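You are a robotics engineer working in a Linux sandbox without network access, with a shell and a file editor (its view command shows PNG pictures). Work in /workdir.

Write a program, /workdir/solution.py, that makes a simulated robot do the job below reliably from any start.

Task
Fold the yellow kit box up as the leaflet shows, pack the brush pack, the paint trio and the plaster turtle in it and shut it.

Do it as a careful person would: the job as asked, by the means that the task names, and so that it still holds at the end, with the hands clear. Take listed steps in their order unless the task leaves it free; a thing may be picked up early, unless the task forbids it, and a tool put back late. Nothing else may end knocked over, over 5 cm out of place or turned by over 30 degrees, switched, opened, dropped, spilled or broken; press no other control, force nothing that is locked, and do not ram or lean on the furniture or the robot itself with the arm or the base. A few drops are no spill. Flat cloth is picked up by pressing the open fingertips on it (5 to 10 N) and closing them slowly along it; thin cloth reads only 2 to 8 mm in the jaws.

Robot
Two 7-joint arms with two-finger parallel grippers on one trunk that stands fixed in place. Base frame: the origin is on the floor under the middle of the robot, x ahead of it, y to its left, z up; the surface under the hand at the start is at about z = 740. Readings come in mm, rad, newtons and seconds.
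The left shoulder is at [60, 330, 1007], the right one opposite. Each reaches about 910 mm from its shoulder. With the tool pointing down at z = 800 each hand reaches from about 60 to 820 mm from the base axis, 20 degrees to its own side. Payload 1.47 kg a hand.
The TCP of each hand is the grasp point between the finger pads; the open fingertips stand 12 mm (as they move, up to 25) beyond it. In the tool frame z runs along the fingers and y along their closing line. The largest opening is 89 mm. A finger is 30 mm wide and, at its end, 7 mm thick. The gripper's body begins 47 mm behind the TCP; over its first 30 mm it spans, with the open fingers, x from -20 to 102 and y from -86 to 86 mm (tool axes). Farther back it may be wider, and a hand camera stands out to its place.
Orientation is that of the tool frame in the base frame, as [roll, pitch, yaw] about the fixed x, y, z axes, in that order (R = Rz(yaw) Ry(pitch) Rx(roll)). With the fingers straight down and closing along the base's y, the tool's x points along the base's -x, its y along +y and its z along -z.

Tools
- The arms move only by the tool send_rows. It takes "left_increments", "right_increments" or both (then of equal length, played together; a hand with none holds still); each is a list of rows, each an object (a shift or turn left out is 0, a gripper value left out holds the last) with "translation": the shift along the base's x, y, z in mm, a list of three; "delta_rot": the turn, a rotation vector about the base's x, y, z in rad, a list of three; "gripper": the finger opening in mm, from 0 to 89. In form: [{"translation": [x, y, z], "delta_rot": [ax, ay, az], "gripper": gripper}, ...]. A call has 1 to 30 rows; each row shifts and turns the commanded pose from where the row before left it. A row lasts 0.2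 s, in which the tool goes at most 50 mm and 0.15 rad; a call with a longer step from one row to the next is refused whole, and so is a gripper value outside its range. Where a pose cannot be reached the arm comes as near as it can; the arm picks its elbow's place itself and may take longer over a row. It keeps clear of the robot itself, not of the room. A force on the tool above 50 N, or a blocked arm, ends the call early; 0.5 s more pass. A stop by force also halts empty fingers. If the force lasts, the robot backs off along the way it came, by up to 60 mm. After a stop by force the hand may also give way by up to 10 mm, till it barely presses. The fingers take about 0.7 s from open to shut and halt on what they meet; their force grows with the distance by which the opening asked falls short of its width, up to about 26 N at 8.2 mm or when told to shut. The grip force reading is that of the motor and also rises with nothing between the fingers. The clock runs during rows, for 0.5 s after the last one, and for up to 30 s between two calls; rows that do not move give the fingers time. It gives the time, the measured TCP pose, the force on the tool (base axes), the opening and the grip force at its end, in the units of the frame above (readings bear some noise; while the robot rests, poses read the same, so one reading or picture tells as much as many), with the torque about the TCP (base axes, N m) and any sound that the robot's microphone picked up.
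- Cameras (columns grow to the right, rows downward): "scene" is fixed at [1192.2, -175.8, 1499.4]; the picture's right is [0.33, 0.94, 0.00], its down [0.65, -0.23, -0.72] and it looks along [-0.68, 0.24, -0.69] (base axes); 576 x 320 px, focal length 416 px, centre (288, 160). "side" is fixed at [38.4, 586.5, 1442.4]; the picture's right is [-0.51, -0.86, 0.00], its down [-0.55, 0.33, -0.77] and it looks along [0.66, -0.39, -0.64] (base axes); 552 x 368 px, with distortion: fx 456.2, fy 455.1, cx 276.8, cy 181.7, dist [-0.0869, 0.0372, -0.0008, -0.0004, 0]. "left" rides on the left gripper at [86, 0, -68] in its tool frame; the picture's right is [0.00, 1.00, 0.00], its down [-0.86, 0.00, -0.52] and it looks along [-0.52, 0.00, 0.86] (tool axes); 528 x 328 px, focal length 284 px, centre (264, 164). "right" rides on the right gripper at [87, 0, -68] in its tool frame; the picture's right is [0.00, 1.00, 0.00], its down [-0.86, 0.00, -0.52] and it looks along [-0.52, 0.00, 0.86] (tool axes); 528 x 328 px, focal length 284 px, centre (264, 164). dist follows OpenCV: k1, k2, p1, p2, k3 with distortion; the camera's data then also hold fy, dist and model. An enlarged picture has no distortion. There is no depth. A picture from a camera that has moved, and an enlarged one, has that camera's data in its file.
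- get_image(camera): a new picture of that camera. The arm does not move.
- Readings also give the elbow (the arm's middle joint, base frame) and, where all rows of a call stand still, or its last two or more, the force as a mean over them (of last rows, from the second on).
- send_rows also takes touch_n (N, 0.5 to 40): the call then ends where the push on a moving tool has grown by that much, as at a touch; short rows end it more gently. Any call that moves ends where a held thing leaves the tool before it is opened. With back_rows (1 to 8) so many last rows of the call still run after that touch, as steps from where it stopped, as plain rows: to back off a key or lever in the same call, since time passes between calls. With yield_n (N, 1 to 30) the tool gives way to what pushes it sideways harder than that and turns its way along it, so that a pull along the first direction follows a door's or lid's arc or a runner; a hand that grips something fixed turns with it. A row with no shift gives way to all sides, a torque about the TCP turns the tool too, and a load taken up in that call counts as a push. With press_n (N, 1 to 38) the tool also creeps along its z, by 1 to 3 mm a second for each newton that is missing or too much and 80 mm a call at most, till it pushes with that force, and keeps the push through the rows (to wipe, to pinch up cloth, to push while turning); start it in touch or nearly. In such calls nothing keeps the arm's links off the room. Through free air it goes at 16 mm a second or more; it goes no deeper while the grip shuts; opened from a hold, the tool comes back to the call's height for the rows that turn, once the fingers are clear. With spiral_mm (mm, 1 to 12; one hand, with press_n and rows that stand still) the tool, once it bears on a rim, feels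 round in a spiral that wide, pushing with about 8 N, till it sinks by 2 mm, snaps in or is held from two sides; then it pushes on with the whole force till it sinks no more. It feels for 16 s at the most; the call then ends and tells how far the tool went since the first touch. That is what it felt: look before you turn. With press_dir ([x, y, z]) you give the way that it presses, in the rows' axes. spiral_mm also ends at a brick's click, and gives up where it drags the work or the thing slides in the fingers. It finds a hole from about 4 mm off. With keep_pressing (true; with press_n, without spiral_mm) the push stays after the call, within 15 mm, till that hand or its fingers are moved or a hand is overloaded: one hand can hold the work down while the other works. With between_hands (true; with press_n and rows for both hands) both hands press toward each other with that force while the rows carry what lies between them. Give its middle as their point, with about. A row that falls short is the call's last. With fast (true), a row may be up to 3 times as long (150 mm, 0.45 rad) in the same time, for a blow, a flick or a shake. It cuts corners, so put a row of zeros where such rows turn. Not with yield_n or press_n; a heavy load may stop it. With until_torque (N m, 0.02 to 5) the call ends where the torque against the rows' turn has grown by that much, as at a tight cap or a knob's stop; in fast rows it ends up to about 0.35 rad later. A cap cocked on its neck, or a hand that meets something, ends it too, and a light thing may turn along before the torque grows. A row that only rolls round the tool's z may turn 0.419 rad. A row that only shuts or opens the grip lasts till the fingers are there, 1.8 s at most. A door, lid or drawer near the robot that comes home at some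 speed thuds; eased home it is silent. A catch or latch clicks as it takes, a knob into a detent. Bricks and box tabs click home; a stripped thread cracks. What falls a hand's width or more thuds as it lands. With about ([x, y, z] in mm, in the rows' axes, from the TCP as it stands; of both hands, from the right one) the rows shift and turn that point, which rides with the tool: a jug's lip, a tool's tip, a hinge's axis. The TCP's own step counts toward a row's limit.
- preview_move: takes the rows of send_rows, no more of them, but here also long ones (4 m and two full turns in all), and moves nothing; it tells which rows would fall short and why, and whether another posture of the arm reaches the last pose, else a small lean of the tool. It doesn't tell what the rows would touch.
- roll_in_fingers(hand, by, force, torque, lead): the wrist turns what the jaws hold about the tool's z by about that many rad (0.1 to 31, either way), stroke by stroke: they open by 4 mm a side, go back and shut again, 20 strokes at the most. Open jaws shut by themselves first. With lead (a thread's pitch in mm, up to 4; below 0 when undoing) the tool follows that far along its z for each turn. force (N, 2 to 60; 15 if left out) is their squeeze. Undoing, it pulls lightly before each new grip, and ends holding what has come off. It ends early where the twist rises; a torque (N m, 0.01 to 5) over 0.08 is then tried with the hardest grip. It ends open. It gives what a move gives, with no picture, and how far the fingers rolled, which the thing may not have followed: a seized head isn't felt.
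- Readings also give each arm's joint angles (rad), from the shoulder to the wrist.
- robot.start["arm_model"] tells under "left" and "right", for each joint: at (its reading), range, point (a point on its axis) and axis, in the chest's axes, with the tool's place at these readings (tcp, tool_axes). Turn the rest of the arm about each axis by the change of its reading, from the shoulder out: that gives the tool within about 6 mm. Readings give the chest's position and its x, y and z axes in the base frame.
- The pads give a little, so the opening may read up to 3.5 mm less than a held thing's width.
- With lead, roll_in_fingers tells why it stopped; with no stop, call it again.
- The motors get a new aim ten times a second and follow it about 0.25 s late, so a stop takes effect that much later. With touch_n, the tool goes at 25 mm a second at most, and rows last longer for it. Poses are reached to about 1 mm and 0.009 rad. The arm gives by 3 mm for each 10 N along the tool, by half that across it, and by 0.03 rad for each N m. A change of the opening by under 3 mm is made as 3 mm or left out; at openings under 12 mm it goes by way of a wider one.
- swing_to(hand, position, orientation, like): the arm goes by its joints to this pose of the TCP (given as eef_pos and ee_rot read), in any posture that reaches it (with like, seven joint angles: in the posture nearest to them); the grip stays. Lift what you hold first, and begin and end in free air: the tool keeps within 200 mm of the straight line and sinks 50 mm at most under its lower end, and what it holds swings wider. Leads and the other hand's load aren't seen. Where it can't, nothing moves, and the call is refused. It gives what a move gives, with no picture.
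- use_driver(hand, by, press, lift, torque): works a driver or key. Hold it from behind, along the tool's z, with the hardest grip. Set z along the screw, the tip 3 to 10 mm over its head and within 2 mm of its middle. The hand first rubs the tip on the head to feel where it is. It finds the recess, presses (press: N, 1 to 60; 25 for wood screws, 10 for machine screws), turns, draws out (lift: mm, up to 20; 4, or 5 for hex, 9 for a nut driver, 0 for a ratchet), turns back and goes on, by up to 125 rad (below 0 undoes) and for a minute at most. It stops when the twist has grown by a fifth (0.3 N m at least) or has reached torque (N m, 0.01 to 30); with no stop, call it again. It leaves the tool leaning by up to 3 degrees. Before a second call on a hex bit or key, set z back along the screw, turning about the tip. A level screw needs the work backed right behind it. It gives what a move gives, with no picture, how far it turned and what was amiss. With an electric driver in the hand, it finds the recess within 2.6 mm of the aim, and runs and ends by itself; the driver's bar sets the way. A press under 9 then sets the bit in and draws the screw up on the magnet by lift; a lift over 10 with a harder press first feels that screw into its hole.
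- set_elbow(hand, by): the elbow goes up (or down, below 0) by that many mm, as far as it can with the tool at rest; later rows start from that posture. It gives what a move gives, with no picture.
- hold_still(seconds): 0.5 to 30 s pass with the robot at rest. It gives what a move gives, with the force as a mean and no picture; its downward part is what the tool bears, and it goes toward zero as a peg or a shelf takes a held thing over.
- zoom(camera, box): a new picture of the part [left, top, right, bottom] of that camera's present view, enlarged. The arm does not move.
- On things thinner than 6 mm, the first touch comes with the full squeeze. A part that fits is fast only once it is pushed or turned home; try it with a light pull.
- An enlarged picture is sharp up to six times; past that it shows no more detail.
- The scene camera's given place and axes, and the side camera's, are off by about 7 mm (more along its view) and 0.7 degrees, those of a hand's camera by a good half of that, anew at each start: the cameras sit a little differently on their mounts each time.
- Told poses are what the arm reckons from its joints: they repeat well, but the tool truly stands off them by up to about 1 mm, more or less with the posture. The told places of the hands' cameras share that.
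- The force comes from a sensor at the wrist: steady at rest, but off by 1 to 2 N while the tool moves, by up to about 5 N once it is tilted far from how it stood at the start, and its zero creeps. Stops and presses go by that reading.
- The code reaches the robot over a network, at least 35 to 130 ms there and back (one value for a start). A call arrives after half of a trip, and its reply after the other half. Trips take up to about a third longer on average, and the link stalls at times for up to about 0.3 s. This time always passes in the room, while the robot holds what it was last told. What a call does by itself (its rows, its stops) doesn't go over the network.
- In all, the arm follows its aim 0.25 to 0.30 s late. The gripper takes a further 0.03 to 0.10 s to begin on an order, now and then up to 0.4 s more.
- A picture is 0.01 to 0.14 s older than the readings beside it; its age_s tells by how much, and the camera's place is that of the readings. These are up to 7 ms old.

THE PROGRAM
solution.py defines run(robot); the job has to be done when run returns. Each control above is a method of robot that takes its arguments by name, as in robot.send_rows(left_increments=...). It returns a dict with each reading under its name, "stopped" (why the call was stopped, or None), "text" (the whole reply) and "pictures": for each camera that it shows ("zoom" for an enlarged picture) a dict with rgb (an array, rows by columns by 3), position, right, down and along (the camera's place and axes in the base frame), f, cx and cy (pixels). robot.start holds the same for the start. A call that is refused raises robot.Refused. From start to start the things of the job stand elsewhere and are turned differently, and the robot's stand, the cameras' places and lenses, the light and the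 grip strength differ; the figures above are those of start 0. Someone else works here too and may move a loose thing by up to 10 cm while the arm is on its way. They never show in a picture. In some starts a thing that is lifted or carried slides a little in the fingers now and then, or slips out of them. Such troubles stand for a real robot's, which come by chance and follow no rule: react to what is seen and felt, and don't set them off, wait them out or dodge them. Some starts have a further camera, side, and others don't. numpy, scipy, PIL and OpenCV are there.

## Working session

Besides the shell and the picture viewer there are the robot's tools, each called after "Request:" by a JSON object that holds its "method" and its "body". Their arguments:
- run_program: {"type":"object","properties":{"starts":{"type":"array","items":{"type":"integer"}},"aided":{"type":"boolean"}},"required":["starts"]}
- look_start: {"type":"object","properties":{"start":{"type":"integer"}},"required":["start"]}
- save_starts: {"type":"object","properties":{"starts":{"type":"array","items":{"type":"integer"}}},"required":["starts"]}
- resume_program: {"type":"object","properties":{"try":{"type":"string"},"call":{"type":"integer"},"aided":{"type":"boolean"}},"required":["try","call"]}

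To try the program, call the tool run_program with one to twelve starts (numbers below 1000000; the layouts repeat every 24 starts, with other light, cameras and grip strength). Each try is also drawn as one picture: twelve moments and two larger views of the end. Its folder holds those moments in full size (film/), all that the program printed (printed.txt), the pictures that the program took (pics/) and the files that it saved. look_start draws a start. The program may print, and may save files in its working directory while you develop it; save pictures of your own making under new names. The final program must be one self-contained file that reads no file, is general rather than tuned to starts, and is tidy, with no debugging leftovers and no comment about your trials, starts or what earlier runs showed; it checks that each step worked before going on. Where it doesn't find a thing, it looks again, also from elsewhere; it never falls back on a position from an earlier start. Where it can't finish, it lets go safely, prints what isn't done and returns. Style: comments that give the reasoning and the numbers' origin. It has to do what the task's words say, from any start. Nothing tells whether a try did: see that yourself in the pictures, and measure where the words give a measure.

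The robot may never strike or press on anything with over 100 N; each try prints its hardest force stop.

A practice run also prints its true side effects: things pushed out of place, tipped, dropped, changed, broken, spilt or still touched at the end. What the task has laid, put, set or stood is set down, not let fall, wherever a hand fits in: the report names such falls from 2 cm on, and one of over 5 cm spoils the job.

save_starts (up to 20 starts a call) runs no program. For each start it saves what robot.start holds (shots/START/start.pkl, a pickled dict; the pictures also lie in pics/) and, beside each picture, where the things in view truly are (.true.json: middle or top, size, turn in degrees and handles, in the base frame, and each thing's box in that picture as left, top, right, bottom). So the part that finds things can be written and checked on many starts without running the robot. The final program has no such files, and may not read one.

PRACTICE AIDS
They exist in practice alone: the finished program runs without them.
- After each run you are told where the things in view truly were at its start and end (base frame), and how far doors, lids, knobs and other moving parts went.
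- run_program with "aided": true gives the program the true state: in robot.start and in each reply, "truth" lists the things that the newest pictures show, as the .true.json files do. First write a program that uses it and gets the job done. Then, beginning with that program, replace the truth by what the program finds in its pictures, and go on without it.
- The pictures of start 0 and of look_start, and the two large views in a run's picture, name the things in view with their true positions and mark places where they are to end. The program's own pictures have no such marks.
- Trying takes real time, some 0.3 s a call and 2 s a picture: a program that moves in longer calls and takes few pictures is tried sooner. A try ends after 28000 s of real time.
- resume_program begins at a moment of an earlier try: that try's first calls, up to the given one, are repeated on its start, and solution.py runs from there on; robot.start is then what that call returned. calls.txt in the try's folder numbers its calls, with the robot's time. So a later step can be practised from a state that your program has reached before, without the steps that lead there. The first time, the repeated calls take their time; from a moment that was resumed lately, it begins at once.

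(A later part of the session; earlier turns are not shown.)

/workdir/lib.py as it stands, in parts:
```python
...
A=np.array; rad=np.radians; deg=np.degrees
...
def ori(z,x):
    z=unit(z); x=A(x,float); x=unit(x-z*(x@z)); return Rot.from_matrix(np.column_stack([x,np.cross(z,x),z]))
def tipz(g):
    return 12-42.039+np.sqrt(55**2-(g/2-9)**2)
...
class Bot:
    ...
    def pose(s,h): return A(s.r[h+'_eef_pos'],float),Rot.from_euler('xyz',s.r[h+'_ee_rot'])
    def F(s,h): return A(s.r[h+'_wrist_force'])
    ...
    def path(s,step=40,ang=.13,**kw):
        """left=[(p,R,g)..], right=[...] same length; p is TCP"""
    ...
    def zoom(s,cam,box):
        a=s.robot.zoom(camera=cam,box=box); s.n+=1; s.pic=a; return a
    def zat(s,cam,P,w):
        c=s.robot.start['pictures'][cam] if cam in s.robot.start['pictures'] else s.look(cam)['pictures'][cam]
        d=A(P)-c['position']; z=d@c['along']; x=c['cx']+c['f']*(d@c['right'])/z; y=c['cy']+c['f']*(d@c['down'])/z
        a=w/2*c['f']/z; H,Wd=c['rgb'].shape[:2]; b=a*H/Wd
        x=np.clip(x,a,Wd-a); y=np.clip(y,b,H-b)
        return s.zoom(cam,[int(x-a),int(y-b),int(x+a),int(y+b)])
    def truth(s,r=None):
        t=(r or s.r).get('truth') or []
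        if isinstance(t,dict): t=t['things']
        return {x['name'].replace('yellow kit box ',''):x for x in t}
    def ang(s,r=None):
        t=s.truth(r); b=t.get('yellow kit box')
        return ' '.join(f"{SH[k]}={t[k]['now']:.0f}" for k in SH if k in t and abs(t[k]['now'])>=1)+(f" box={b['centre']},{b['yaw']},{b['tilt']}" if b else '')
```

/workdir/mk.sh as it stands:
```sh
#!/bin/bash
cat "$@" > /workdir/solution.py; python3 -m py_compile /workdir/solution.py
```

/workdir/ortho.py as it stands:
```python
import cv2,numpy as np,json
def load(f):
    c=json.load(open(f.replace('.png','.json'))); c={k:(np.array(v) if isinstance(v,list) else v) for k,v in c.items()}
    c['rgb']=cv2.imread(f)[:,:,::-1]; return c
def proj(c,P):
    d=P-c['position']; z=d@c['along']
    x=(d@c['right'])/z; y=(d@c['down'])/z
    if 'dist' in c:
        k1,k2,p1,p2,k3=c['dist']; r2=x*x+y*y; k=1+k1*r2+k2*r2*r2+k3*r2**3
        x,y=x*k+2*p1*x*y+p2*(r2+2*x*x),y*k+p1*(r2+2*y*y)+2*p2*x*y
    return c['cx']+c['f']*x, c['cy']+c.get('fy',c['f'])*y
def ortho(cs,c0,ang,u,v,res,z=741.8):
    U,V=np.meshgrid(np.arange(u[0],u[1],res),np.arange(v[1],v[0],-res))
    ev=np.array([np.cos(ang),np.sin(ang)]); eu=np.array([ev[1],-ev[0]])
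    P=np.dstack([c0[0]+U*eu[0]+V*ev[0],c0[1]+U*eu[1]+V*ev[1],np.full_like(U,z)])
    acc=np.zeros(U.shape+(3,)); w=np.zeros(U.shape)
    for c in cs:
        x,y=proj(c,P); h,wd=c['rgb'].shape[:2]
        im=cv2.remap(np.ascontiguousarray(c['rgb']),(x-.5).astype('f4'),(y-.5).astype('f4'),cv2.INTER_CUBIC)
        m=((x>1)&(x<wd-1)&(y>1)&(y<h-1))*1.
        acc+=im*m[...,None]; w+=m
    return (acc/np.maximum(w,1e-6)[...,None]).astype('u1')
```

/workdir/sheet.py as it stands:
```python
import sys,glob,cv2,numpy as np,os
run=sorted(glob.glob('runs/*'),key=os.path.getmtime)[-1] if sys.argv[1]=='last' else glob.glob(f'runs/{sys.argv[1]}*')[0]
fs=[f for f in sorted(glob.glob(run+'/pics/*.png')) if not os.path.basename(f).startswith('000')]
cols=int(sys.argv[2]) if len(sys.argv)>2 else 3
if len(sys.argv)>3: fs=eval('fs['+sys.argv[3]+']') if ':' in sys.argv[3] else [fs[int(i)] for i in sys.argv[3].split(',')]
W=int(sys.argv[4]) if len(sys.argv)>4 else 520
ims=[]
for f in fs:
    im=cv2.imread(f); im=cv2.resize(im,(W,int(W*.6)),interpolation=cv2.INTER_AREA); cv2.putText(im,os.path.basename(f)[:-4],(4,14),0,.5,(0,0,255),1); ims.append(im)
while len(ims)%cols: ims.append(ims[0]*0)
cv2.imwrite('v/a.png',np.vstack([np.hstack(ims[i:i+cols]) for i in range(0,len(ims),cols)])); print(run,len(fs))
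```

View /workdir/v/a.png

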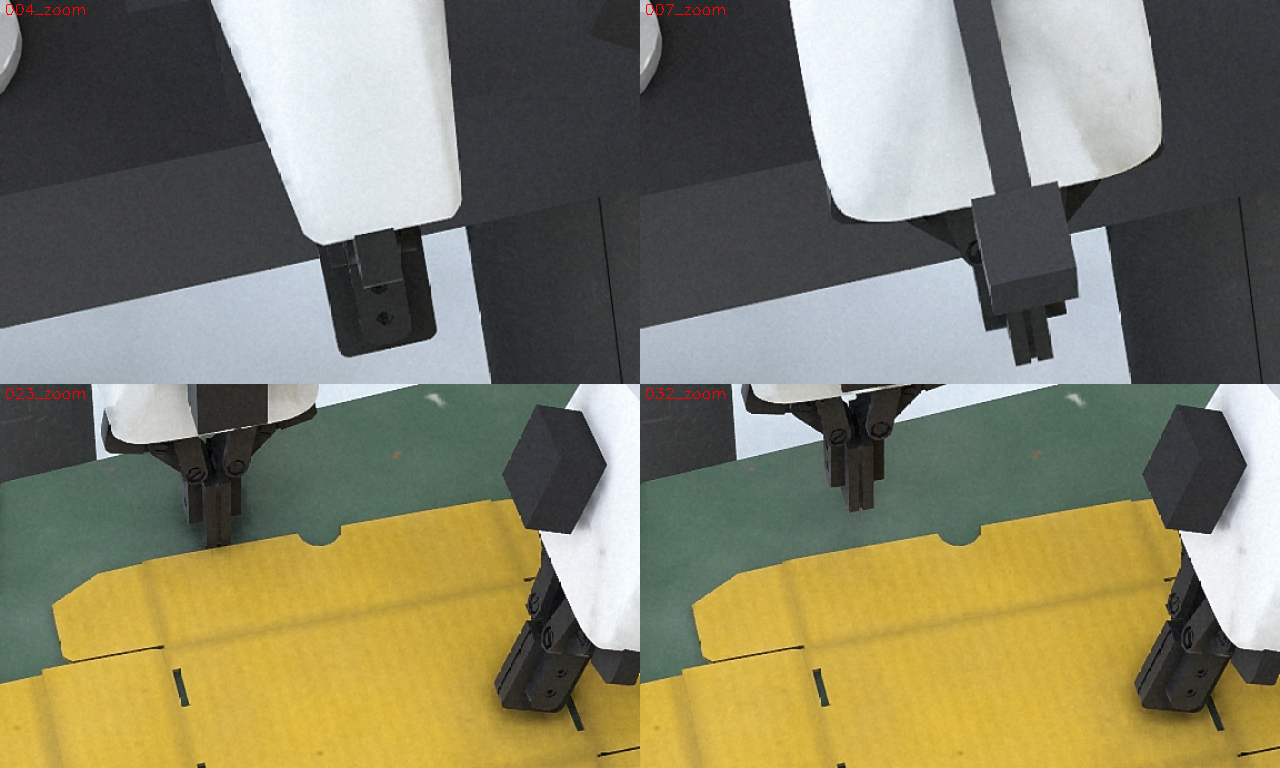

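```bash
cd /workdir; cat > e2.py <<'E'
def run(robot):
    b=Bot(robot); Z=A([0,0,-1.])
    a=rad(-5); v=A([np.cos(a),np.sin(a),0]); u=A([v[1],-v[0],0]); c=A([539.4,91,740]); k=A([0,0,1.])
    P=lambda U,V,z: c+U*u+V*v+z*k
    # photos of the right gripper from the left camera
    RL=ori([0,-np.cos(rad(31)),-np.sin(rad(31))],Z)
    RL=ori([0,-np.cos(rad(31)),np.sin(rad(-31))],[0,-1,0])
    RL=ori([0,-np.cos(rad(31)),-np.sin(rad(31))],Z)
    RL=ori([0,-np.cos(rad(31)),np.sin(rad(31))*-1],Z)
    # camera under the hand looks level when the tool points 31 deg down
    b.path(right=[([450,-250,900],ori(Z,[-1,0,0]),0)],left=[([450,100,1000],ori(Z,[0,-1,0]),89)])
    b.path(left=[([450,60,1020],RL)])
    for x,g in (([-1,0,0],0),([0,1,0],0),([0,1,0],89),([1,0,0],89)):
        b.path(right=[([450,-250,900],ori(Z,x),g)]*4)
        b.zoom('left',[84,40,444,264]); pickle.dump((b.pose('right'),b.pic['pictures']),open(f'g{b.n}.pkl','wb'))
    b.path(right=[([400,-250,900],ori(Z,[0,1,0]),0)]*2+[([400,-250,900],ori(Z,[-1,0,0]),0)],left=[([450,150,950],ori(Z,[0,-1,0]),0),([500,150,950],ori(Z,[1,0,0]),0),([500,150,950],ori(Z,[1,0,0]),0)])
    RL=ori(Z*np.cos(.35)+u*np.sin(.35),-u)
    b.path(left=[([500,150,950],ori(Z,-u))])
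    zl=RL.apply([0,0,1]); t=tipz(0)
    b.path(left=[(P(-65,25,25)-zl*t,RL)])
    b.path(left=[(P(-65,25,4)-zl*t,RL)],step=3); print('left touch',b.pose('left')[0]+zl*t,b.F('left'),b.r['stopped'])
    R=ori(Z,-v)
    b.path(right=[([380,-150,880],ori(Z,[-1,0,0]),0)])
    b.path(right=[(P(50,-130,20+t),R,0)])
    b.path(right=[(P(50,-130,1+t),R,0)],step=4)
    for i in range(8):
        b.path(right=[(b.cmd['right'][0]-k*.4,R)]); print(b.cmd['right'][0],b.pose('right')[0],b.F('right'))
        if abs(b.F('right')[2])>0.7: break
    b.path(right=[(P(50,-126,0)*[1,1,0]+b.cmd['right'][0]*[0,0,1]+k*.2,R)])
    for i in range(12):
        b.path(right=[(b.cmd['right'][0]+v*.5,R)]); print(b.cmd['right'][0],b.pose('right')[0],b.F('right'),b.F('left'))
        if b.F('right')[0]<-2.5: break
    b.zat('scene',P(0,-50,20),300); print(b.ang(b.pic))
    p0=b.cmd['right'][0]
    for th in (1,2,3,6,10,15,20,30):
        q=p0+v*55.5*(1-np.cos(rad(th)))+k*55.5*np.sin(rad(th))
        b.path(right=[(q,R)],step=2); print(th,b.F('right'),b.F('left'),b.ang())
    b.zat('scene',P(0,-50,20),300); print(b.ang(b.pic))
E
./mk.sh lib.py e2.py
```

```text
(no output)
```

Request:
{"method": "run_program", "body": {"starts": [0], "aided": true}}

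```text
start 0: the program ran to its end; ended at 61 s after 40 calls; force stops 0; side effects: kit box is still touched; picture: runs/006_start0/film.png
truly, at the start (base frame, mm): yellow kit box middle [539.0, 91.0, 741.0], turned -95.0 degrees; brush pack middle [620.0, -279.0, 748.0], turned 111.0 degrees; yellow kit box inside top [543.0, 91.0, 742.0], turned -95.0 degrees; paint trio middle [637.0, -112.0, 749.0], turned 174.0 degrees; plaster turtle middle [620.0, 464.0, 749.0], turned 172.0 degrees; yellow kit box left front ear middle [472.0, 209.0, 741.0], turned to -0.0 degrees (shut 90.0, open 0.0); yellow kit box front wall middle [460.0, 98.0, 741.0], turned to 0.0 degrees (shut 90.0, open 0.0); yellow kit box left outer wall middle [550.0, 210.0, 741.0], turned to 0.0 degrees (shut 90.0, open 0.0); yellow kit box left wall top middle [553.0, 240.0, 741.0], turned to -0.0 degrees (shut 90.0, open 0.0); yellow kit box left inner wall middle [556.0, 269.0, 741.0], turned to -0.0 degrees (shut 90.0, open 0.0); yellow kit box right inner wall middle [523.0, -87.0, 741.0], turned to -0.0 degrees (shut 90.0, open 0.0); yellow kit box right wall top middle [526.0, -58.0, 741.0], turned to -0.0 degrees (shut 90.0, open 0.0); yellow kit box right front ear middle [451.0, -12.0, 741.0], turned to -0.0 degrees (shut 90.0, open 0.0); yellow kit box right outer wall middle [528.0, -27.0, 741.0], turned to 0.0 degrees (shut 90.0, open 0.0); yellow kit box left back ear middle [628.0, 195.0, 741.0], turned to 0.0 degrees (shut 90.0, open 0.0); yellow kit box back wall middle [619.0, 84.0, 741.0], turned to 0.0 degrees (shut 90.0, open 0.0)
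truly, at the end (base frame, mm): yellow kit box middle [541.0, 91.0, 741.0], turned -95.0 degrees; brush pack middle [620.0, -279.0, 748.0], turned 111.0 degrees; yellow kit box inside top [545.0, 90.0, 742.0], turned -95.0 degrees; paint trio middle [637.0, -112.0, 749.0], turned 174.0 degrees; plaster turtle middle [620.0, 464.0, 749.0], turned 172.0 degrees; yellow kit box left outer wall middle [551.0, 209.0, 741.0], turned to 0.0 degrees (shut 90.0, open 0.0); yellow kit box left back ear middle [629.0, 195.0, 741.0], turned to 0.0 degrees (shut 90.0, open 0.0); yellow kit box front wall middle [461.0, 98.0, 742.0], turned to 1.3 degrees (shut 90.0, open 0.0); yellow kit box left wall top middle [554.0, 240.0, 741.0], turned to -0.0 degrees (shut 90.0, open 0.0); yellow kit box right front ear middle [453.0, -13.0, 742.0], turned to 0.0 degrees (shut 90.0, open 0.0); yellow kit box back wall middle [621.0, 84.0, 741.0], turned to 0.0 degrees (shut 90.0, open 0.0); yellow kit box left inner wall middle [556.0, 269.0, 741.0], turned to -0.0 degrees (shut 90.0, open 0.0); yellow kit box left front ear middle [472.0, 208.0, 742.0], turned to 0.0 degrees (shut 90.0, open 0.0); yellow kit box left lid wing middle [709.0, 180.0, 741.0], turned to 0.0 degrees (shut 90.0, open 0.0); yellow kit box right outer wall middle [530.0, -28.0, 741.0], turned to -0.0 degrees (shut 90.0, open 0.0); yellow kit box lid middle [699.0, 77.0, 741.0], turned to -0.0 degrees (shut 90.0, open 0.0)
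truly, parts that move: yellow kit box left front ear turns from 90 (shut) to 0 (open) degrees: -0 at the start, -0 to -0 on the way, 0 at the end; yellow kit box front wall turns from 90 (shut) to 0 (open) degrees: 0 at the start, 0 to 2 on the way, 1.3 at the end; yellow kit box left outer wall turns from 90 (shut) to 0 (open) degrees: 0 at the start, 0 to 0 on the way, 0 at the end; yellow kit box left wall top turns from 90 (shut) to 0 (open) degrees: -0 at the start, -0 to -0 on the way, -0 at the end; yellow kit box left inner wall turns from 90 (shut) to 0 (open) degrees: -0 at the start, -0 to -0 on the way, -0 at the end; yellow kit box right inner wall turns from 90 (shut) to 0 (open) degrees: -0 at the start, -0 to -0 on the way, -0 at the end; yellow kit box right wall top turns from 90 (shut) to 0 (open) degrees: -0 at the start, -0 to -0 on the way, -0 at the end; yellow kit box right front ear turns from 90 (shut) to 0 (open) degrees: -0 at the start, -0 to -0 on the way, 0 at the end
STOP None ['left hand out of reach, approached as far as the arm can: row 23 (row 23: joint 2, 7 at its end (1 is at the shoulder); short by 1.0 mm and 0.105 rad)']
left touch [568.4 154.7 746.6] [-2.   1.1  6.5] None
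[405.5  52.5 764.8] [405.7  52.9 765. ] [ 0.  -0.3 -0.2]
[405.5  52.5 764.4] [405.4  52.8 764. ] [-0.2 -0.4 -0.1]
[405.5  52.5 764. ] [405.4  52.8 764.1] [-0.1 -0.4 -0.3]
[405.5  52.5 763.6] [405.4  52.8 763.5] [ 0.1 -0.5  0.8]
[410.   52.1 763.8] [409.4  52.3 763.7] [ 0.  -0.2 -0.3] [-1.8  0.8  6.5]
[410.5  52.1 763.8] [410.4  51.8 763.7] [ 0.  -0.1 -0.1] [-1.8  0.7  6.4]
[411.   52.  763.8] [410.2  51.9 763.7] [-0.2 -0.2 -0.1] [-1.6  0.7  6.5]
[411.5  52.  763.8] [410.9  51.6 763.8] [-0.4 -0.1  0. ] [-1.5  0.8  6.2]
[412.   52.  763.8] [411.2  52.  763.7] [-2.2 -0.9  0.2] [-1.1  0.6  6.3]
[412.5  51.9 763.8] [411.6  52.1 763.6] [-2.4 -1.   0. ] [-1.   0.5  6. ]
[413.   51.9 763.8] [412.   52.4 763.5] [-3.  -0.9  0. ] [-0.6  0.4  5.7]
 box=[540.0, 91.0, 741.0],-95.0,0
1 [-2.1 -0.3 -0.2] [-0.2  0.4  5.4] F=1 box=[541.0, 91.0, 741.0],-95.0,0
2 [-0.8  0.2 -0.3] [0.2 0.1 5.5] F=2 box=[541.0, 91.0, 741.0],-95.0,0
3 [-0.1 -0.2 -0.2] [0.2 0.3 5.3] F=1 box=[541.0, 91.0, 741.0],-95.0,0
6 [ 0.   0.  -0.2] [-0.1  0.   5.6] F=1 box=[541.0, 91.0, 741.0],-95.0,0
10 [ 0.  -0.3 -0.2] [0.  0.3 5.4] F=1 box=[541.0, 91.0, 741.0],-95.0,0
15 [-0.1 -0.2 -0.1] [-0.1  0.1  5.6] F=1 box=[541.0, 91.0, 741.0],-95.0,0
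20 [-0.2 -0.2 -0.4] [0.1 0.1 5.5] F=1 box=[541.0, 91.0, 741.0],-95.0,0
30 [-0.1 -0.2 -0.2] [0.  0.1 5.4] F=1 box=[541.0, 91.0, 741.0],-95.0,0
F=1 box=[541.0, 91.0, 741.0],-95.0,0
```

```bash
cd /workdir; ls runs/006_start0; python3 - <<'E'
import pickle,glob,cv2,numpy as np
from ortho import proj
out=[]
for f in sorted(glob.glob('runs/006_start0/g*.pkl'),key=lambda s:int(s.split('/g')[1][:-4])):
    (p,R),pics=pickle.load(open(f,'rb')); c=pics['zoom']; M=R.as_matrix()
    ax=0 if abs(M[0,0])>.5 else 1
    S,Zz=np.meshgrid(np.arange(-110,110,.5),np.arange(-170,40,.5))
    P=p+S[...,None]*M[:,ax]+Zz[...,None]*M[:,2]
    x,y=proj(c,P)
    im=cv2.remap(c['rgb'],(x-.5).astype('f4'),(y-.5).astype('f4'),cv2.INTER_CUBIC)[:,:,::-1]
    im=(255*(im/255.)**.55).astype('u1').copy()
    for s in range(-100,101,20): cv2.line(im,((s+110)*2,410),((s+110)*2,420),(0,0,255)); cv2.putText(im,str(s),((s+110)*2-10,405),0,.35,(0,0,255))
    for s in range(-160,41,20): cv2.line(im,(0,(s+170)*2),(10,(s+170)*2),(0,0,255)); cv2.putText(im,str(s),(12,(s+170)*2+3),0,.35,(0,0,255))
    out.append(im); print(c['position'],c['along'])
cv2.imwrite('v/a.png',np.vstack([np.hstack(out[:2]),np.hstack(out[2:])]))
E
```

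```text
calls.txt
film
film.png
g10.pkl
g4.pkl
g6.pkl
g8.pkl
pics
printed.txt
solution.py
[411.6 159.7 983. ] [ 0.2994 -0.9538 -0.0269]
[411.6 159.7 983. ] [ 0.2993 -0.9538 -0.0268]
[411.6 159.7 983. ] [ 0.2994 -0.9538 -0.0268]
[411.6 159.7 983. ] [ 0.2993 -0.9538 -0.0268]
```

View /workdir/v/a.png

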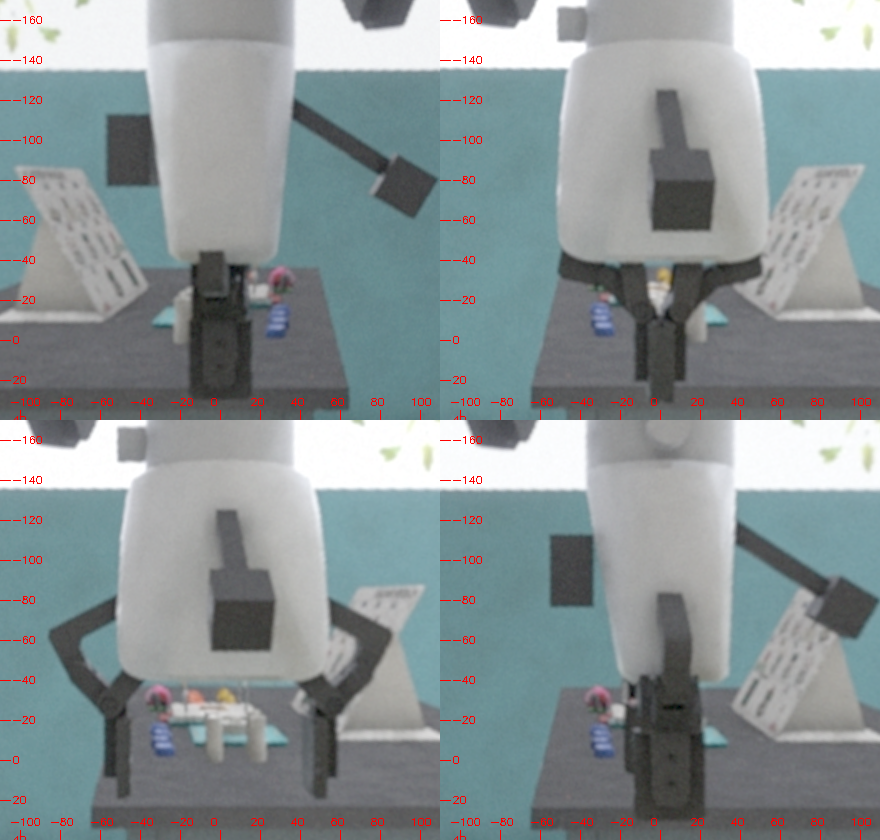

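```bash
cd /workdir
cat > e3.py <<'E'
def run(robot):
    b=Bot(robot); Z=A([0,0,-1.])
    a=rad(-5); v=A([np.cos(a),np.sin(a),0]); u=A([v[1],-v[0],0]); c=A([539.4,91,740]); k=A([0,0,1.])
    P=lambda U,V,z: c+U*u+V*v+z*k
    RL=ori(Z*np.cos(.35)+u*np.sin(.35),-u)
    b.path(left=[([450,150,950],ori(Z,[0,-1,0]),0),([500,150,950],ori(Z,[1,0,0]),0),([500,150,950],ori(Z,-u))])
    zl=RL.apply([0,0,1]); t=23.6
    b.path(left=[(P(-65,25,25)-zl*t,RL)])
    b.path(left=[(P(-65,25,1)-zl*t,RL)],step=3); print('left touch',b.pose('left')[0]+zl*t,b.F('left'),b.r['stopped'])
    R=ori(Z,-v)
    b.path(right=[([380,-150,880],ori(Z,[-1,0,0]),0)])
    b.path(right=[(P(50,-130,20+t),R,0)])
    b.path(right=[(P(50,-130,0.2+t),R,0)],step=4)
    b.path(right=[(P(50,-125,0.2+t),R,0)],step=4)
    b.path(right=[(b.cmd['right'][0],R)]*5,press_n=3,press_dir=v.tolist()); b.cmd['right']=(b.pose('right')[0],R); print(b.pose('right')[0],b.F('right'),b.r['text'][:0],b.ang())
    p0=b.cmd['right'][0]
    W=[(p0+v*55.5*(1-np.cos(rad(th)))+k*55.5*np.sin(rad(th)),R) for th in range(2,31,2)]
    b.path(right=W,press_n=3,press_dir=v.tolist());  b.cmd['right']=(b.pose('right')[0],R); print(b.pose('right')[0],b.F('right'),b.F('left'),b.ang())
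    b.zat('scene',P(0,-50,20),300); print(b.ang(b.pic))
    b.path(right=[(b.cmd['right'][0]-v*15,R)],step=3); print('rel',b.ang())
    for th in (45,60,75,90,105,120,135):
        # push the wall's back with the finger's lower front edge
        cur=b.truth()['front wall']['now']; c=A(b.truth()['yellow kit box']['centre'])*[1,1,0]+[0,0,740]
        def Q(th,r=45):
            if th<=90: return P(50,-52-55.5*np.cos(rad(th))-15-1.5,max(55.5*np.sin(rad(th))-10,3)+t)
            return P(50,-52-r*np.cos(rad(th))-15-1.5,r*np.sin(rad(th))+t)
        b.path(right=[(Q(max(cur-8,0))-v*6,R)]+[(Q(x),R) for x in np.linspace(cur,th,8)],step=8)
        b.r=robot.hold_still(seconds=.5)
        print(th,b.F('right'),b.ang(),end=' -> ')
        b.path(right=[(Q(x)-v*3,R) for x in np.linspace(th,max(th-70,5),6)],step=8); print(b.ang())
    b.r=robot.hold_still(seconds=10); print(b.ang())
    b.zat('scene',P(0,-50,20),300); print(b.ang(b.pic))
E
./mk.sh lib.py e3.py
```

```text
(no output)
```

Request:
{"method": "run_program", "body": {"starts": [0], "aided": true}}

```text
start 0: the program ran to its end; ended at 90 s after 35 calls; force stops 0; side effects: kit box is still touched; picture: runs/007_start0/film.png
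truly, at the start (base frame, mm): yellow kit box middle [539.0, 91.0, 741.0], turned -95.0 degrees; brush pack middle [620.0, -279.0, 748.0], turned 111.0 degrees; yellow kit box inside top [543.0, 91.0, 742.0], turned -95.0 degrees; paint trio middle [637.0, -112.0, 749.0], turned 174.0 degrees; plaster turtle middle [620.0, 464.0, 749.0], turned 172.0 degrees; yellow kit box left front ear middle [472.0, 209.0, 741.0], turned to -0.0 degrees (shut 90.0, open 0.0); yellow kit box front wall middle [460.0, 98.0, 741.0], turned to 0.0 degrees (shut 90.0, open 0.0); yellow kit box left outer wall middle [550.0, 210.0, 741.0], turned to 0.0 degrees (shut 90.0, open 0.0); yellow kit box left wall top middle [553.0, 240.0, 741.0], turned to -0.0 degrees (shut 90.0, open 0.0); yellow kit box left inner wall middle [556.0, 269.0, 741.0], turned to -0.0 degrees (shut 90.0, open 0.0); yellow kit box right inner wall middle [523.0, -87.0, 741.0], turned to -0.0 degrees (shut 90.0, open 0.0); yellow kit box right wall top middle [526.0, -58.0, 741.0], turned to -0.0 degrees (shut 90.0, open 0.0); yellow kit box right front ear middle [451.0, -12.0, 741.0], turned to -0.0 degrees (shut 90.0, open 0.0); yellow kit box right outer wall middle [528.0, -27.0, 741.0], turned to 0.0 degrees (shut 90.0, open 0.0); yellow kit box left back ear middle [628.0, 195.0, 741.0], turned to 0.0 degrees (shut 90.0, open 0.0); yellow kit box back wall middle [619.0, 84.0, 741.0], turned to 0.0 degrees (shut 90.0, open 0.0)
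truly, at the end (base frame, mm): yellow kit box middle [541.0, 91.0, 741.0], turned -95.0 degrees; brush pack middle [620.0, -279.0, 748.0], turned 111.0 degrees; yellow kit box inside top [545.0, 90.0, 742.0], turned -95.0 degrees; paint trio middle [637.0, -112.0, 749.0], turned 174.0 degrees; plaster turtle middle [620.0, 464.0, 749.0], turned 172.0 degrees; yellow kit box left outer wall middle [552.0, 209.0, 741.0], turned to 0.0 degrees (shut 90.0, open 0.0); yellow kit box left back ear middle [629.0, 194.0, 741.0], turned to 0.0 degrees (shut 90.0, open 0.0); yellow kit box front wall middle [462.0, 98.0, 742.0], turned to 1.1 degrees (shut 90.0, open 0.0); yellow kit box left wall top middle [554.0, 239.0, 741.0], turned to -0.0 degrees (shut 90.0, open 0.0); yellow kit box right front ear middle [453.0, -13.0, 742.0], turned to -0.0 degrees (shut 90.0, open 0.0); yellow kit box back wall middle [621.0, 83.0, 741.0], turned to 0.0 degrees (shut 90.0, open 0.0); yellow kit box left inner wall middle [557.0, 269.0, 741.0], turned to -0.0 degrees (shut 90.0, open 0.0); yellow kit box left front ear middle [473.0, 208.0, 742.0], turned to 0.0 degrees (shut 90.0, open 0.0); yellow kit box right outer wall middle [530.0, -28.0, 741.0], turned to -0.0 degrees (shut 90.0, open 0.0); yellow kit box left lid wing middle [710.0, 179.0, 741.0], turned to 0.0 degrees (shut 90.0, open 0.0); yellow kit box right wall top middle [527.0, -58.0, 741.0], turned to -0.0 degrees (shut 90.0, open 0.0)
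truly, parts that move: yellow kit box left front ear turns from 90 (shut) to 0 (open) degrees: -0 at the start, -0 to -0 on the way, 0 at the end; yellow kit box front wall turns from 90 (shut) to 0 (open) degrees: 0 at the start, 0 to 1.3 on the way, 1.1 at the end; yellow kit box left outer wall turns from 90 (shut) to 0 (open) degrees: 0 at the start, 0 to 0 on the way, 0 at the end; yellow kit box left wall top turns from 90 (shut) to 0 (open) degrees: -0 at the start, -0 to -0 on the way, -0 at the end; yellow kit box left inner wall turns from 90 (shut) to 0 (open) degrees: -0 at the start, -0 to -0 on the way, -0 at the end; yellow kit box right inner wall turns from 90 (shut) to 0 (open) degrees: -0 at the start, -0 to -0 on the way, -0 at the end; yellow kit box right wall top turns from 90 (shut) to 0 (open) degrees: -0 at the start, -0 to -0 on the way, -0 at the end; yellow kit box right front ear turns from 90 (shut) to 0 (open) degrees: -0 at the start, -0 to -0 on the way, -0 at the end
left touch [569.6 153.7 747.3] [-4.2  1.4 11.9] None
[411.7  52.7 764.3] [-2.2 -0.1  2.8]   box=[539.0, 91.0, 741.0],-95.0,0
[433.5  50.3 791.1] [-0.3 -0.1 -0.1] [-2.8  1.  10.7] F=1 box=[540.0, 91.0, 741.0],-95.0,0
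F=1 box=[540.0, 91.0, 741.0],-95.0,0
rel F=1 box=[540.0, 91.0, 741.0],-95.0,0
45 [ 0.2  0.1 -0.3] F=1 box=[540.0, 91.0, 741.0],-95.0,0 -> F=1 box=[540.0, 91.0, 741.0],-95.0,0
60 [-0.3 -0.2  0. ] F=1 box=[540.0, 91.0, 741.0],-95.0,0 -> F=1 box=[540.0, 91.0, 741.0],-95.0,0
75 [-0.1 -0.2 -0.3] F=1 box=[541.0, 91.0, 741.0],-95.0,0 -> F=1 box=[541.0, 91.0, 741.0],-95.0,0
90 [ 0.2  0.  -0.2] F=1 box=[541.0, 91.0, 741.0],-95.0,0 -> F=1 box=[541.0, 91.0, 741.0],-95.0,0
105 [0. 0. 0.] F=1 box=[541.0, 91.0, 741.0],-95.0,0 -> F=1 box=[541.0, 91.0, 741.0],-95.0,0
120 [-0.3 -0.1  0. ] F=1 box=[541.0, 91.0, 741.0],-95.0,0 -> F=1 box=[541.0, 91.0, 741.0],-95.0,0
135 [0.  0.1 0. ] F=1 box=[541.0, 91.0, 741.0],-95.0,0 -> F=1 box=[541.0, 91.0, 741.0],-95.0,0
F=1 box=[541.0, 91.0, 741.0],-95.0,0
F=1 box=[541.0, 91.0, 741.0],-95.0,0
```

```bash
cd /workdir; cat runs/007_start0/calls.txt | head -12 | tr '\n' ';'
cat > e4.py <<'E'
def run(robot):
    b=Bot(robot); Z=A([0,0,-1.])
    a=rad(-5); v=A([np.cos(a),np.sin(a),0]); u=A([v[1],-v[0],0]); c=A([539.4,91,740]); k=A([0,0,1.])
    P=lambda U,V,z: c+U*u+V*v+z*k
    al=rad(3)
    R=ori(Z*np.cos(al)+v*np.sin(al),u)
    zr=R.apply([0,0,1]); yr=R.apply([0,1,0]); s=np.sign(yr@v)
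    off=zr*11.3-s*yr*44.4   # pad edge of the near finger from the TCP
    b.path(right=[(P(50,-112,30)-off,R,89)])
    b.path(right=[(P(50,-112,1.5)-off,R,89)],step=8)
    for i in range(6):
        b.path(right=[(b.cmd['right'][0]-k*.4,R)]); print(b.cmd['right'][0]+off,b.pose('right')[0]+off,b.F('right'))
        if abs(b.F('right')[2])>0.7: break
    b.path(right=[(b.cmd['right'][0]+k*.2+v*3,R)])
    for i in range(8):
        b.path(right=[(b.cmd['right'][0]+v*.7,R)]); print((b.pose('right')[0]+off-c)@v,b.F('right'),b.F('left'))
        if b.F('right')[0]<-3: break
    p0=b.cmd['right'][0]
    for th in (1,2,4,6,10,15,20,30):
        q=p0+v*55.5*(1-np.cos(rad(th)))+k*55.5*np.sin(rad(th))+v*min(th,10)*.1
        b.path(right=[(q,R)],step=2); print(th,b.F('right'),b.F('left'),b.ang())
    b.path(right=[(q-v*10,R)],step=5); print(th,b.F('right'),b.F('left'),b.ang())
    b.zat('scene',P(0,-50,20),300); print(b.ang(b.pic))
E
./mk.sh lib.py e4.py
```

```text
1 6.6 s send_rows;2 8.8 s send_rows;3 10.7 s send_rows;4 13.2 s send_rows;5 14.6 s send_rows;6 16.4 s send_rows;7 18.0 s send_rows;8 19.0 s send_rows;9 20.6 s send_rows;10 24.2 s send_rows;11 24.3 s zoom;12 26.0 s send_rows;
```

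Request:
{"method": "resume_program", "body": {"try": "007_start0", "call": 4, "aided": true}}

```text
start 0: the program ran to its end; ended at 43 s after 28 calls; force stops 0; side effects: kit box is still touched; picture: runs/008_start0/film.png
truly, at the start (base frame, mm): yellow kit box middle [539.0, 91.0, 741.0], turned -95.0 degrees; brush pack middle [620.0, -279.0, 748.0], turned 111.0 degrees; yellow kit box inside top [543.0, 91.0, 742.0], turned -95.0 degrees; paint trio middle [637.0, -112.0, 749.0], turned 174.0 degrees; plaster turtle middle [620.0, 464.0, 749.0], turned 172.0 degrees; yellow kit box left front ear middle [472.0, 209.0, 741.0], turned to -0.0 degrees (shut 90.0, open 0.0); yellow kit box front wall middle [460.0, 98.0, 741.0], turned to 0.0 degrees (shut 90.0, open 0.0); yellow kit box left outer wall middle [550.0, 210.0, 741.0], turned to 0.0 degrees (shut 90.0, open 0.0); yellow kit box left wall top middle [553.0, 240.0, 741.0], turned to -0.0 degrees (shut 90.0, open 0.0); yellow kit box left inner wall middle [556.0, 269.0, 741.0], turned to -0.0 degrees (shut 90.0, open 0.0); yellow kit box right inner wall middle [523.0, -87.0, 741.0], turned to -0.0 degrees (shut 90.0, open 0.0); yellow kit box right wall top middle [526.0, -58.0, 741.0], turned to -0.0 degrees (shut 90.0, open 0.0); yellow kit box right front ear middle [451.0, -12.0, 741.0], turned to -0.0 degrees (shut 90.0, open 0.0); yellow kit box right outer wall middle [528.0, -27.0, 741.0], turned to 0.0 degrees (shut 90.0, open 0.0); yellow kit box left back ear middle [628.0, 195.0, 741.0], turned to 0.0 degrees (shut 90.0, open 0.0); yellow kit box back wall middle [619.0, 84.0, 741.0], turned to 0.0 degrees (shut 90.0, open 0.0)
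truly, at the end (base frame, mm): yellow kit box middle [540.0, 91.0, 741.0], turned -95.0 degrees; brush pack middle [620.0, -279.0, 748.0], turned 111.0 degrees; yellow kit box inside top [544.0, 91.0, 742.0], turned -95.0 degrees; paint trio middle [637.0, -112.0, 749.0], turned 174.0 degrees; plaster turtle middle [620.0, 464.0, 749.0], turned 172.0 degrees; yellow kit box left outer wall middle [551.0, 209.0, 741.0], turned to 0.0 degrees (shut 90.0, open 0.0); yellow kit box left back ear middle [628.0, 194.0, 741.0], turned to 0.0 degrees (shut 90.0, open 0.0); yellow kit box left wall top middle [554.0, 240.0, 741.0], turned to -0.0 degrees (shut 90.0, open 0.0); yellow kit box right front ear middle [451.0, -12.0, 741.0], turned to -0.0 degrees (shut 90.0, open 0.0); yellow kit box front wall middle [460.0, 99.0, 741.0], turned to -0.0 degrees (shut 90.0, open 0.0); yellow kit box back wall middle [620.0, 83.0, 741.0], turned to 0.0 degrees (shut 90.0, open 0.0); yellow kit box left inner wall middle [557.0, 269.0, 741.0], turned to -0.0 degrees (shut 90.0, open 0.0); yellow kit box left front ear middle [472.0, 209.0, 741.0], turned to 0.0 degrees (shut 90.0, open 0.0); yellow kit box right outer wall middle [528.0, -27.0, 741.0], turned to -0.0 degrees (shut 90.0, open 0.0); yellow kit box right wall top middle [526.0, -58.0, 741.0], turned to -0.0 degrees (shut 90.0, open 0.0); yellow kit box left lid wing middle [709.0, 178.0, 741.0], turned to 0.0 degrees (shut 90.0, open 0.0)
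truly, parts that move: yellow kit box left front ear turns from 90 (shut) to 0 (open) degrees: -0 at the start, -0 to -0 on the way, 0 at the end; yellow kit box front wall turns from 90 (shut) to 0 (open) degrees: 0 at the start, 0 to 0 on the way, -0 at the end; yellow kit box left outer wall turns from 90 (shut) to 0 (open) degrees: 0 at the start, 0 to 0 on the way, 0 at the end; yellow kit box left wall top turns from 90 (shut) to 0 (open) degrees: -0 at the start, -0 to -0 on the way, -0 at the end; yellow kit box left inner wall turns from 90 (shut) to 0 (open) degrees: -0 at the start, -0 to -0 on the way, -0 at the end; yellow kit box right inner wall turns from 90 (shut) to 0 (open) degrees: -0 at the start, -0 to -0 on the way, -0 at the end; yellow kit box right wall top turns from 90 (shut) to 0 (open) degrees: -0 at the start, -0 to -0 on the way, -0 at the end; yellow kit box right front ear turns from 90 (shut) to 0 (open) degrees: -0 at the start, -0 to -0 on the way, -0 at the end
n: row 1 (row 1: joint 7 at its end (1 is at the shoulder); short by 0.0 mm and 0.052 rad)']
[422.2  44.4 774.7] [422.2  44.4 774.7] [-0.3  0.1 -0.1]
STOP None ['right hand out of reach, approached as far as the arm can: row 1 (row 1: joint 7 at its end (1 is at the shoulder); short by 0.0 mm and 0.052 rad)']
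[422.1  44.4 774.7] [422.1  44.4 774.7] [-0.4  0.1 -0.1]
STOP None ['right hand out of reach, approached as far as the arm can: row 1 (row 1: joint 7 at its end (1 is at the shoulder); short by 0.0 mm and 0.052 rad)']
[422.2  44.4 774.7] [422.2  44.4 774.7] [-0.3  0.1 -0.1]
STOP None ['right hand out of reach, approached as far as the arm can: row 1 (row 1: joint 7 at its end (1 is at the shoulder); short by 0.0 mm and 0.052 rad)']
[422.1  44.4 774.7] [422.1  44.4 774.7] [-0.4  0.  -0.2]
STOP None ['right hand out of reach, approached as far as the arm can: row 1 (row 1: joint 7 at its end (1 is at the shoulder); short by 0.0 mm and 0.052 rad)']
[422.2  44.4 774.7] [422.2  44.4 774.7] [-0.2  0.  -0.1]
STOP None ['right hand out of reach, approached as far as the arm can: row 1 (row 1: joint 7 at its end (1 is at the shoulder); short by 0.0 mm and 0.052 rad)']
[422.1  44.4 774.7] [422.1  44.4 774.7] [-0.2  0.1 -0.1]
STOP None ['right hand out of reach, approached as far as the arm can: row 1 (row 1: joint 7 at its end (1 is at the shoulder); short by 3.0 mm and 0.052 rad)']
-113.13827043457513 [-0.1  0.  -0.1] [-3.4  1.3 11.5]
-112.43221857163608 [ 0.1  0.1 -0.1] [-3.3  1.5 11.5]
-111.14091361690365 [-0.2 -0.4 -0.1] [-3.2  1.  11.4]
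-111.34886813079669 [-0.2 -0.4  0. ] [-3.3  1.3 11.3]
-111.34886813079669 [-0.1 -0.4 -0.1] [-3.2  1.2 11.1]
-110.22315908728478 [ 0.  -0.1 -0.2] [-3.1  1.  10.9]
-110.5133019224375 [-0.1  0.  -0.2] [-3.   1.1 11.1]
-111.1072705885058 [ 0.  -0.1 -0.1] [-3.8  1.3 11.3]
1 [-0.1  0.   0.1] [-4.   1.5 11.7]  box=[540.0, 91.0, 741.0],-95.0,0
2 [ 0.   0.1 -0.2] [-4.1  1.2 11.2]  box=[540.0, 91.0, 741.0],-95.0,0
4 [-0.3  0.  -0.2] [-3.8  1.4 11.8]  box=[540.0, 91.0, 741.0],-95.0,0
6 [-0.2 -0.3 -0.4] [-3.9  1.4 11.6]  box=[540.0, 91.0, 741.0],-95.0,0
10 [ 0.  -0.1 -0.3] [-3.7  1.5 11.6]  box=[540.0, 91.0, 741.0],-95.0,0
15 [ 0.  -0.2  0. ] [-3.6  1.4 11.1]  box=[540.0, 91.0, 741.0],-95.0,0
20 [-0.1 -0.2 -0.2] [-3.6  1.3 11.1]  box=[540.0, 91.0, 741.0],-95.0,0
30 [ 0.  -0.1 -0.2] [-3.5  1.3 11.3]  box=[540.0, 91.0, 741.0],-95.0,0
30 [ 0.2 -0.3 -0.3] [-3.4  1.4 11.4]  box=[540.0, 91.0, 741.0],-95.0,0
 box=[540.0, 91.0, 741.0],-95.0,0
```

```bash
cd /workdir; sed -i 's/np.sin(al),u)/np.sin(al),-u)/' e4.py; ./mk.sh lib.py e4.py
```

```text
(no output)
```

Request:
{"method": "resume_program", "body": {"try": "007_start0", "call": 4, "aided": true}}

```text
start 0: the program ran to its end; ended at 33 s after 20 calls; force stops 0; side effects: kit box is still touched; picture: runs/009_start0/film.png
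truly, at the start (base frame, mm): yellow kit box middle [539.0, 91.0, 741.0], turned -95.0 degrees; brush pack middle [620.0, -279.0, 748.0], turned 111.0 degrees; yellow kit box inside top [543.0, 91.0, 742.0], turned -95.0 degrees; paint trio middle [637.0, -112.0, 749.0], turned 174.0 degrees; plaster turtle middle [620.0, 464.0, 749.0], turned 172.0 degrees; yellow kit box left front ear middle [472.0, 209.0, 741.0], turned to -0.0 degrees (shut 90.0, open 0.0); yellow kit box front wall middle [460.0, 98.0, 741.0], turned to 0.0 degrees (shut 90.0, open 0.0); yellow kit box left outer wall middle [550.0, 210.0, 741.0], turned to 0.0 degrees (shut 90.0, open 0.0); yellow kit box left wall top middle [553.0, 240.0, 741.0], turned to -0.0 degrees (shut 90.0, open 0.0); yellow kit box left inner wall middle [556.0, 269.0, 741.0], turned to -0.0 degrees (shut 90.0, open 0.0); yellow kit box right inner wall middle [523.0, -87.0, 741.0], turned to -0.0 degrees (shut 90.0, open 0.0); yellow kit box right wall top middle [526.0, -58.0, 741.0], turned to -0.0 degrees (shut 90.0, open 0.0); yellow kit box right front ear middle [451.0, -12.0, 741.0], turned to -0.0 degrees (shut 90.0, open 0.0); yellow kit box right outer wall middle [528.0, -27.0, 741.0], turned to 0.0 degrees (shut 90.0, open 0.0); yellow kit box left back ear middle [628.0, 195.0, 741.0], turned to 0.0 degrees (shut 90.0, open 0.0); yellow kit box back wall middle [619.0, 84.0, 741.0], turned to 0.0 degrees (shut 90.0, open 0.0)
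truly, at the end (base frame, mm): yellow kit box middle [542.0, 90.0, 741.0], turned -95.0 degrees; brush pack middle [620.0, -279.0, 748.0], turned 111.0 degrees; yellow kit box inside top [546.0, 90.0, 742.0], turned -95.0 degrees; paint trio middle [637.0, -112.0, 749.0], turned 174.0 degrees; plaster turtle middle [620.0, 464.0, 749.0], turned 172.0 degrees; yellow kit box left outer wall middle [551.0, 209.0, 741.0], turned to 0.2 degrees (shut 90.0, open 0.0); yellow kit box front wall middle [462.0, 97.0, 741.0], turned to -0.0 degrees (shut 90.0, open 0.0); yellow kit box left back ear middle [629.0, 195.0, 741.0], turned to 0.2 degrees (shut 90.0, open 0.0); yellow kit box right front ear middle [455.0, -14.0, 741.0], turned to -0.0 degrees (shut 90.0, open 0.0); yellow kit box left wall top middle [554.0, 239.0, 741.0], turned to -0.0 degrees (shut 90.0, open 0.0); yellow kit box back wall middle [622.0, 84.0, 741.0], turned to 0.0 degrees (shut 90.0, open 0.0); yellow kit box right outer wall middle [532.0, -28.0, 741.0], turned to -0.0 degrees (shut 90.0, open 0.0); yellow kit box left inner wall middle [556.0, 269.0, 741.0], turned to -0.0 degrees (shut 90.0, open 0.0); yellow kit box left front ear middle [473.0, 207.0, 741.0], turned to 0.0 degrees (shut 90.0, open 0.0); yellow kit box right wall top middle [530.0, -58.0, 741.0], turned to -0.0 degrees (shut 90.0, open 0.0); yellow kit box left lid wing middle [710.0, 180.0, 741.0], turned to 0.2 degrees (shut 90.0, open 0.0)
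truly, parts that move: yellow kit box left front ear turns from 90 (shut) to 0 (open) degrees: -0 at the start, -0 to -0 on the way, 0 at the end; yellow kit box front wall turns from 90 (shut) to 0 (open) degrees: 0 at the start, 0 to 8.2 on the way, -0 at the end; yellow kit box left outer wall turns from 90 (shut) to 0 (open) degrees: 0 at the start, 0 to 0.2 on the way, 0.2 at the end; yellow kit box left wall top turns from 90 (shut) to 0 (open) degrees: -0 at the start, -0 to -0 on the way, -0 at the end; yellow kit box left inner wall turns from 90 (shut) to 0 (open) degrees: -0 at the start, -0 to -0 on the way, -0 at the end; yellow kit box right inner wall turns from 90 (shut) to 0 (open) degrees: -0 at the start, -0 to -0 on the way, -0 at the end; yellow kit box right wall top turns from 90 (shut) to 0 (open) degrees: -0 at the start, -0 to -0 on the way, -0 at the end; yellow kit box right front ear turns from 90 (shut) to 0 (open) degrees: -0 at the start, -0 to -0 on the way, -0 at the end
[423.5  51.  741.1] [423.6  51.4 741. ] [ 0.1 -0.7  1.7]
-108.36890926411333 [ 0.  -0.1  0. ] [-3.5  1.  11.4]
-108.0787664289605 [-1.4  0.   1.6] [-3.4  1.1 11.2]
-107.86209634079269 [-1.8  0.6  0.3] [-3.5  1.  11.2]
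-106.7787458999533 [-2.5  0.   0.1] [-2.2  0.8 10.8]
-106.5795069603349 [-3.1 -0.6  0.5] [-2.2  0.8 10.4]
1 [-3.1 -0.7 -0.2] [-1.5  0.7 10.2]  box=[541.0, 91.0, 741.0],-95.0,0
2 [-2.9 -0.6 -0.3] [-1.4  0.6 10.2]  box=[541.0, 91.0, 741.0],-95.0,0
4 [-3.  -1.  -0.7] [-1.6  0.6 10.1] F=3 box=[541.0, 91.0, 741.0],-95.0,0
6 [-3.3 -0.8 -0.7] [-1.4  0.7 10.3] F=4 box=[541.0, 91.0, 741.0],-95.0,0
10 [-3.5 -1.4 -1.2] [-0.9  0.6 10. ] F=8 box=[541.0, 90.0, 741.0],-95.0,0
15 [0.2 0.  0. ] [-0.8  0.7 10. ]  box=[542.0, 90.0, 741.0],-95.0,0
20 [ 0.   0.  -0.1] [-0.7  0.6 10. ]  box=[542.0, 90.0, 741.0],-95.0,0
30 [-0.1 -0.2 -0.2] [-1.   0.6  9.9]  box=[542.0, 90.0, 741.0],-95.0,0
30 [ 0.   0.  -0.2] [-0.6  0.4  9.8]  box=[542.0, 90.0, 741.0],-95.0,0
 box=[542.0, 90.0, 741.0],-95.0,0
```

```bash
cd /workdir; for g in egl osmesa; do MUJOCO_GL=$g timeout 20 python3 -c "
import mujoco
m=mujoco.MjModel.from_xml_string('<mujoco><worldbody><geom size=\"1\"/></worldbody></mujoco>')
r=mujoco.Renderer(m,100,100); print('ok')" 2>&1 | tail -1; done; which gcc g++ cc; python3 -c "import numba" ; ls $(python3 -c "import site;print(site.getsitepackages()[0])")
```

```text
AttributeError: 'NoneType' object has no attribute 'eglQueryString'
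AttributeError: 'NoneType' object has no attribute 'glGetError'
OpenGL
PIL
__pycache__
absl
absl_py-2.2.2.dist-info
etils
etils-1.12.0.dist-info
fsspec
fsspec-2024.12.0.dist-info
glfw
glfw-2.10.0.dist-info
importlib_resources
importlib_resources-6.4.4.dist-info
mujoco
mujoco-3.10.0.dist-info
mujoco.libs
numpy
numpy-2.3.5.dist-info
numpy.libs
pillow-12.3.0.dist-info
pillow.libs
pyopengl-3.1.10.dist-info
scipy
scipy-1.16.1.dist-info
scipy.libs
typing_extensions-4.15.0.dist-info
typing_extensions.py
zipp
zipp-3.21.0.dist-infowhich: no gcc in (/usr/local/sbin:/usr/local/bin:/usr/sbin:/usr/bin:/sbin:/bin)
which: no g++ in (/usr/local/sbin:/usr/local/bin:/usr/sbin:/usr/bin:/sbin:/bin)
which: no cc in (/usr/local/sbin:/usr/local/bin:/usr/sbin:/usr/bin:/sbin:/bin)
Traceback (most recent call last):
  File "<string>", line 1, in <module>
    import numba
ModuleNotFoundError: No module named 'numba'
```

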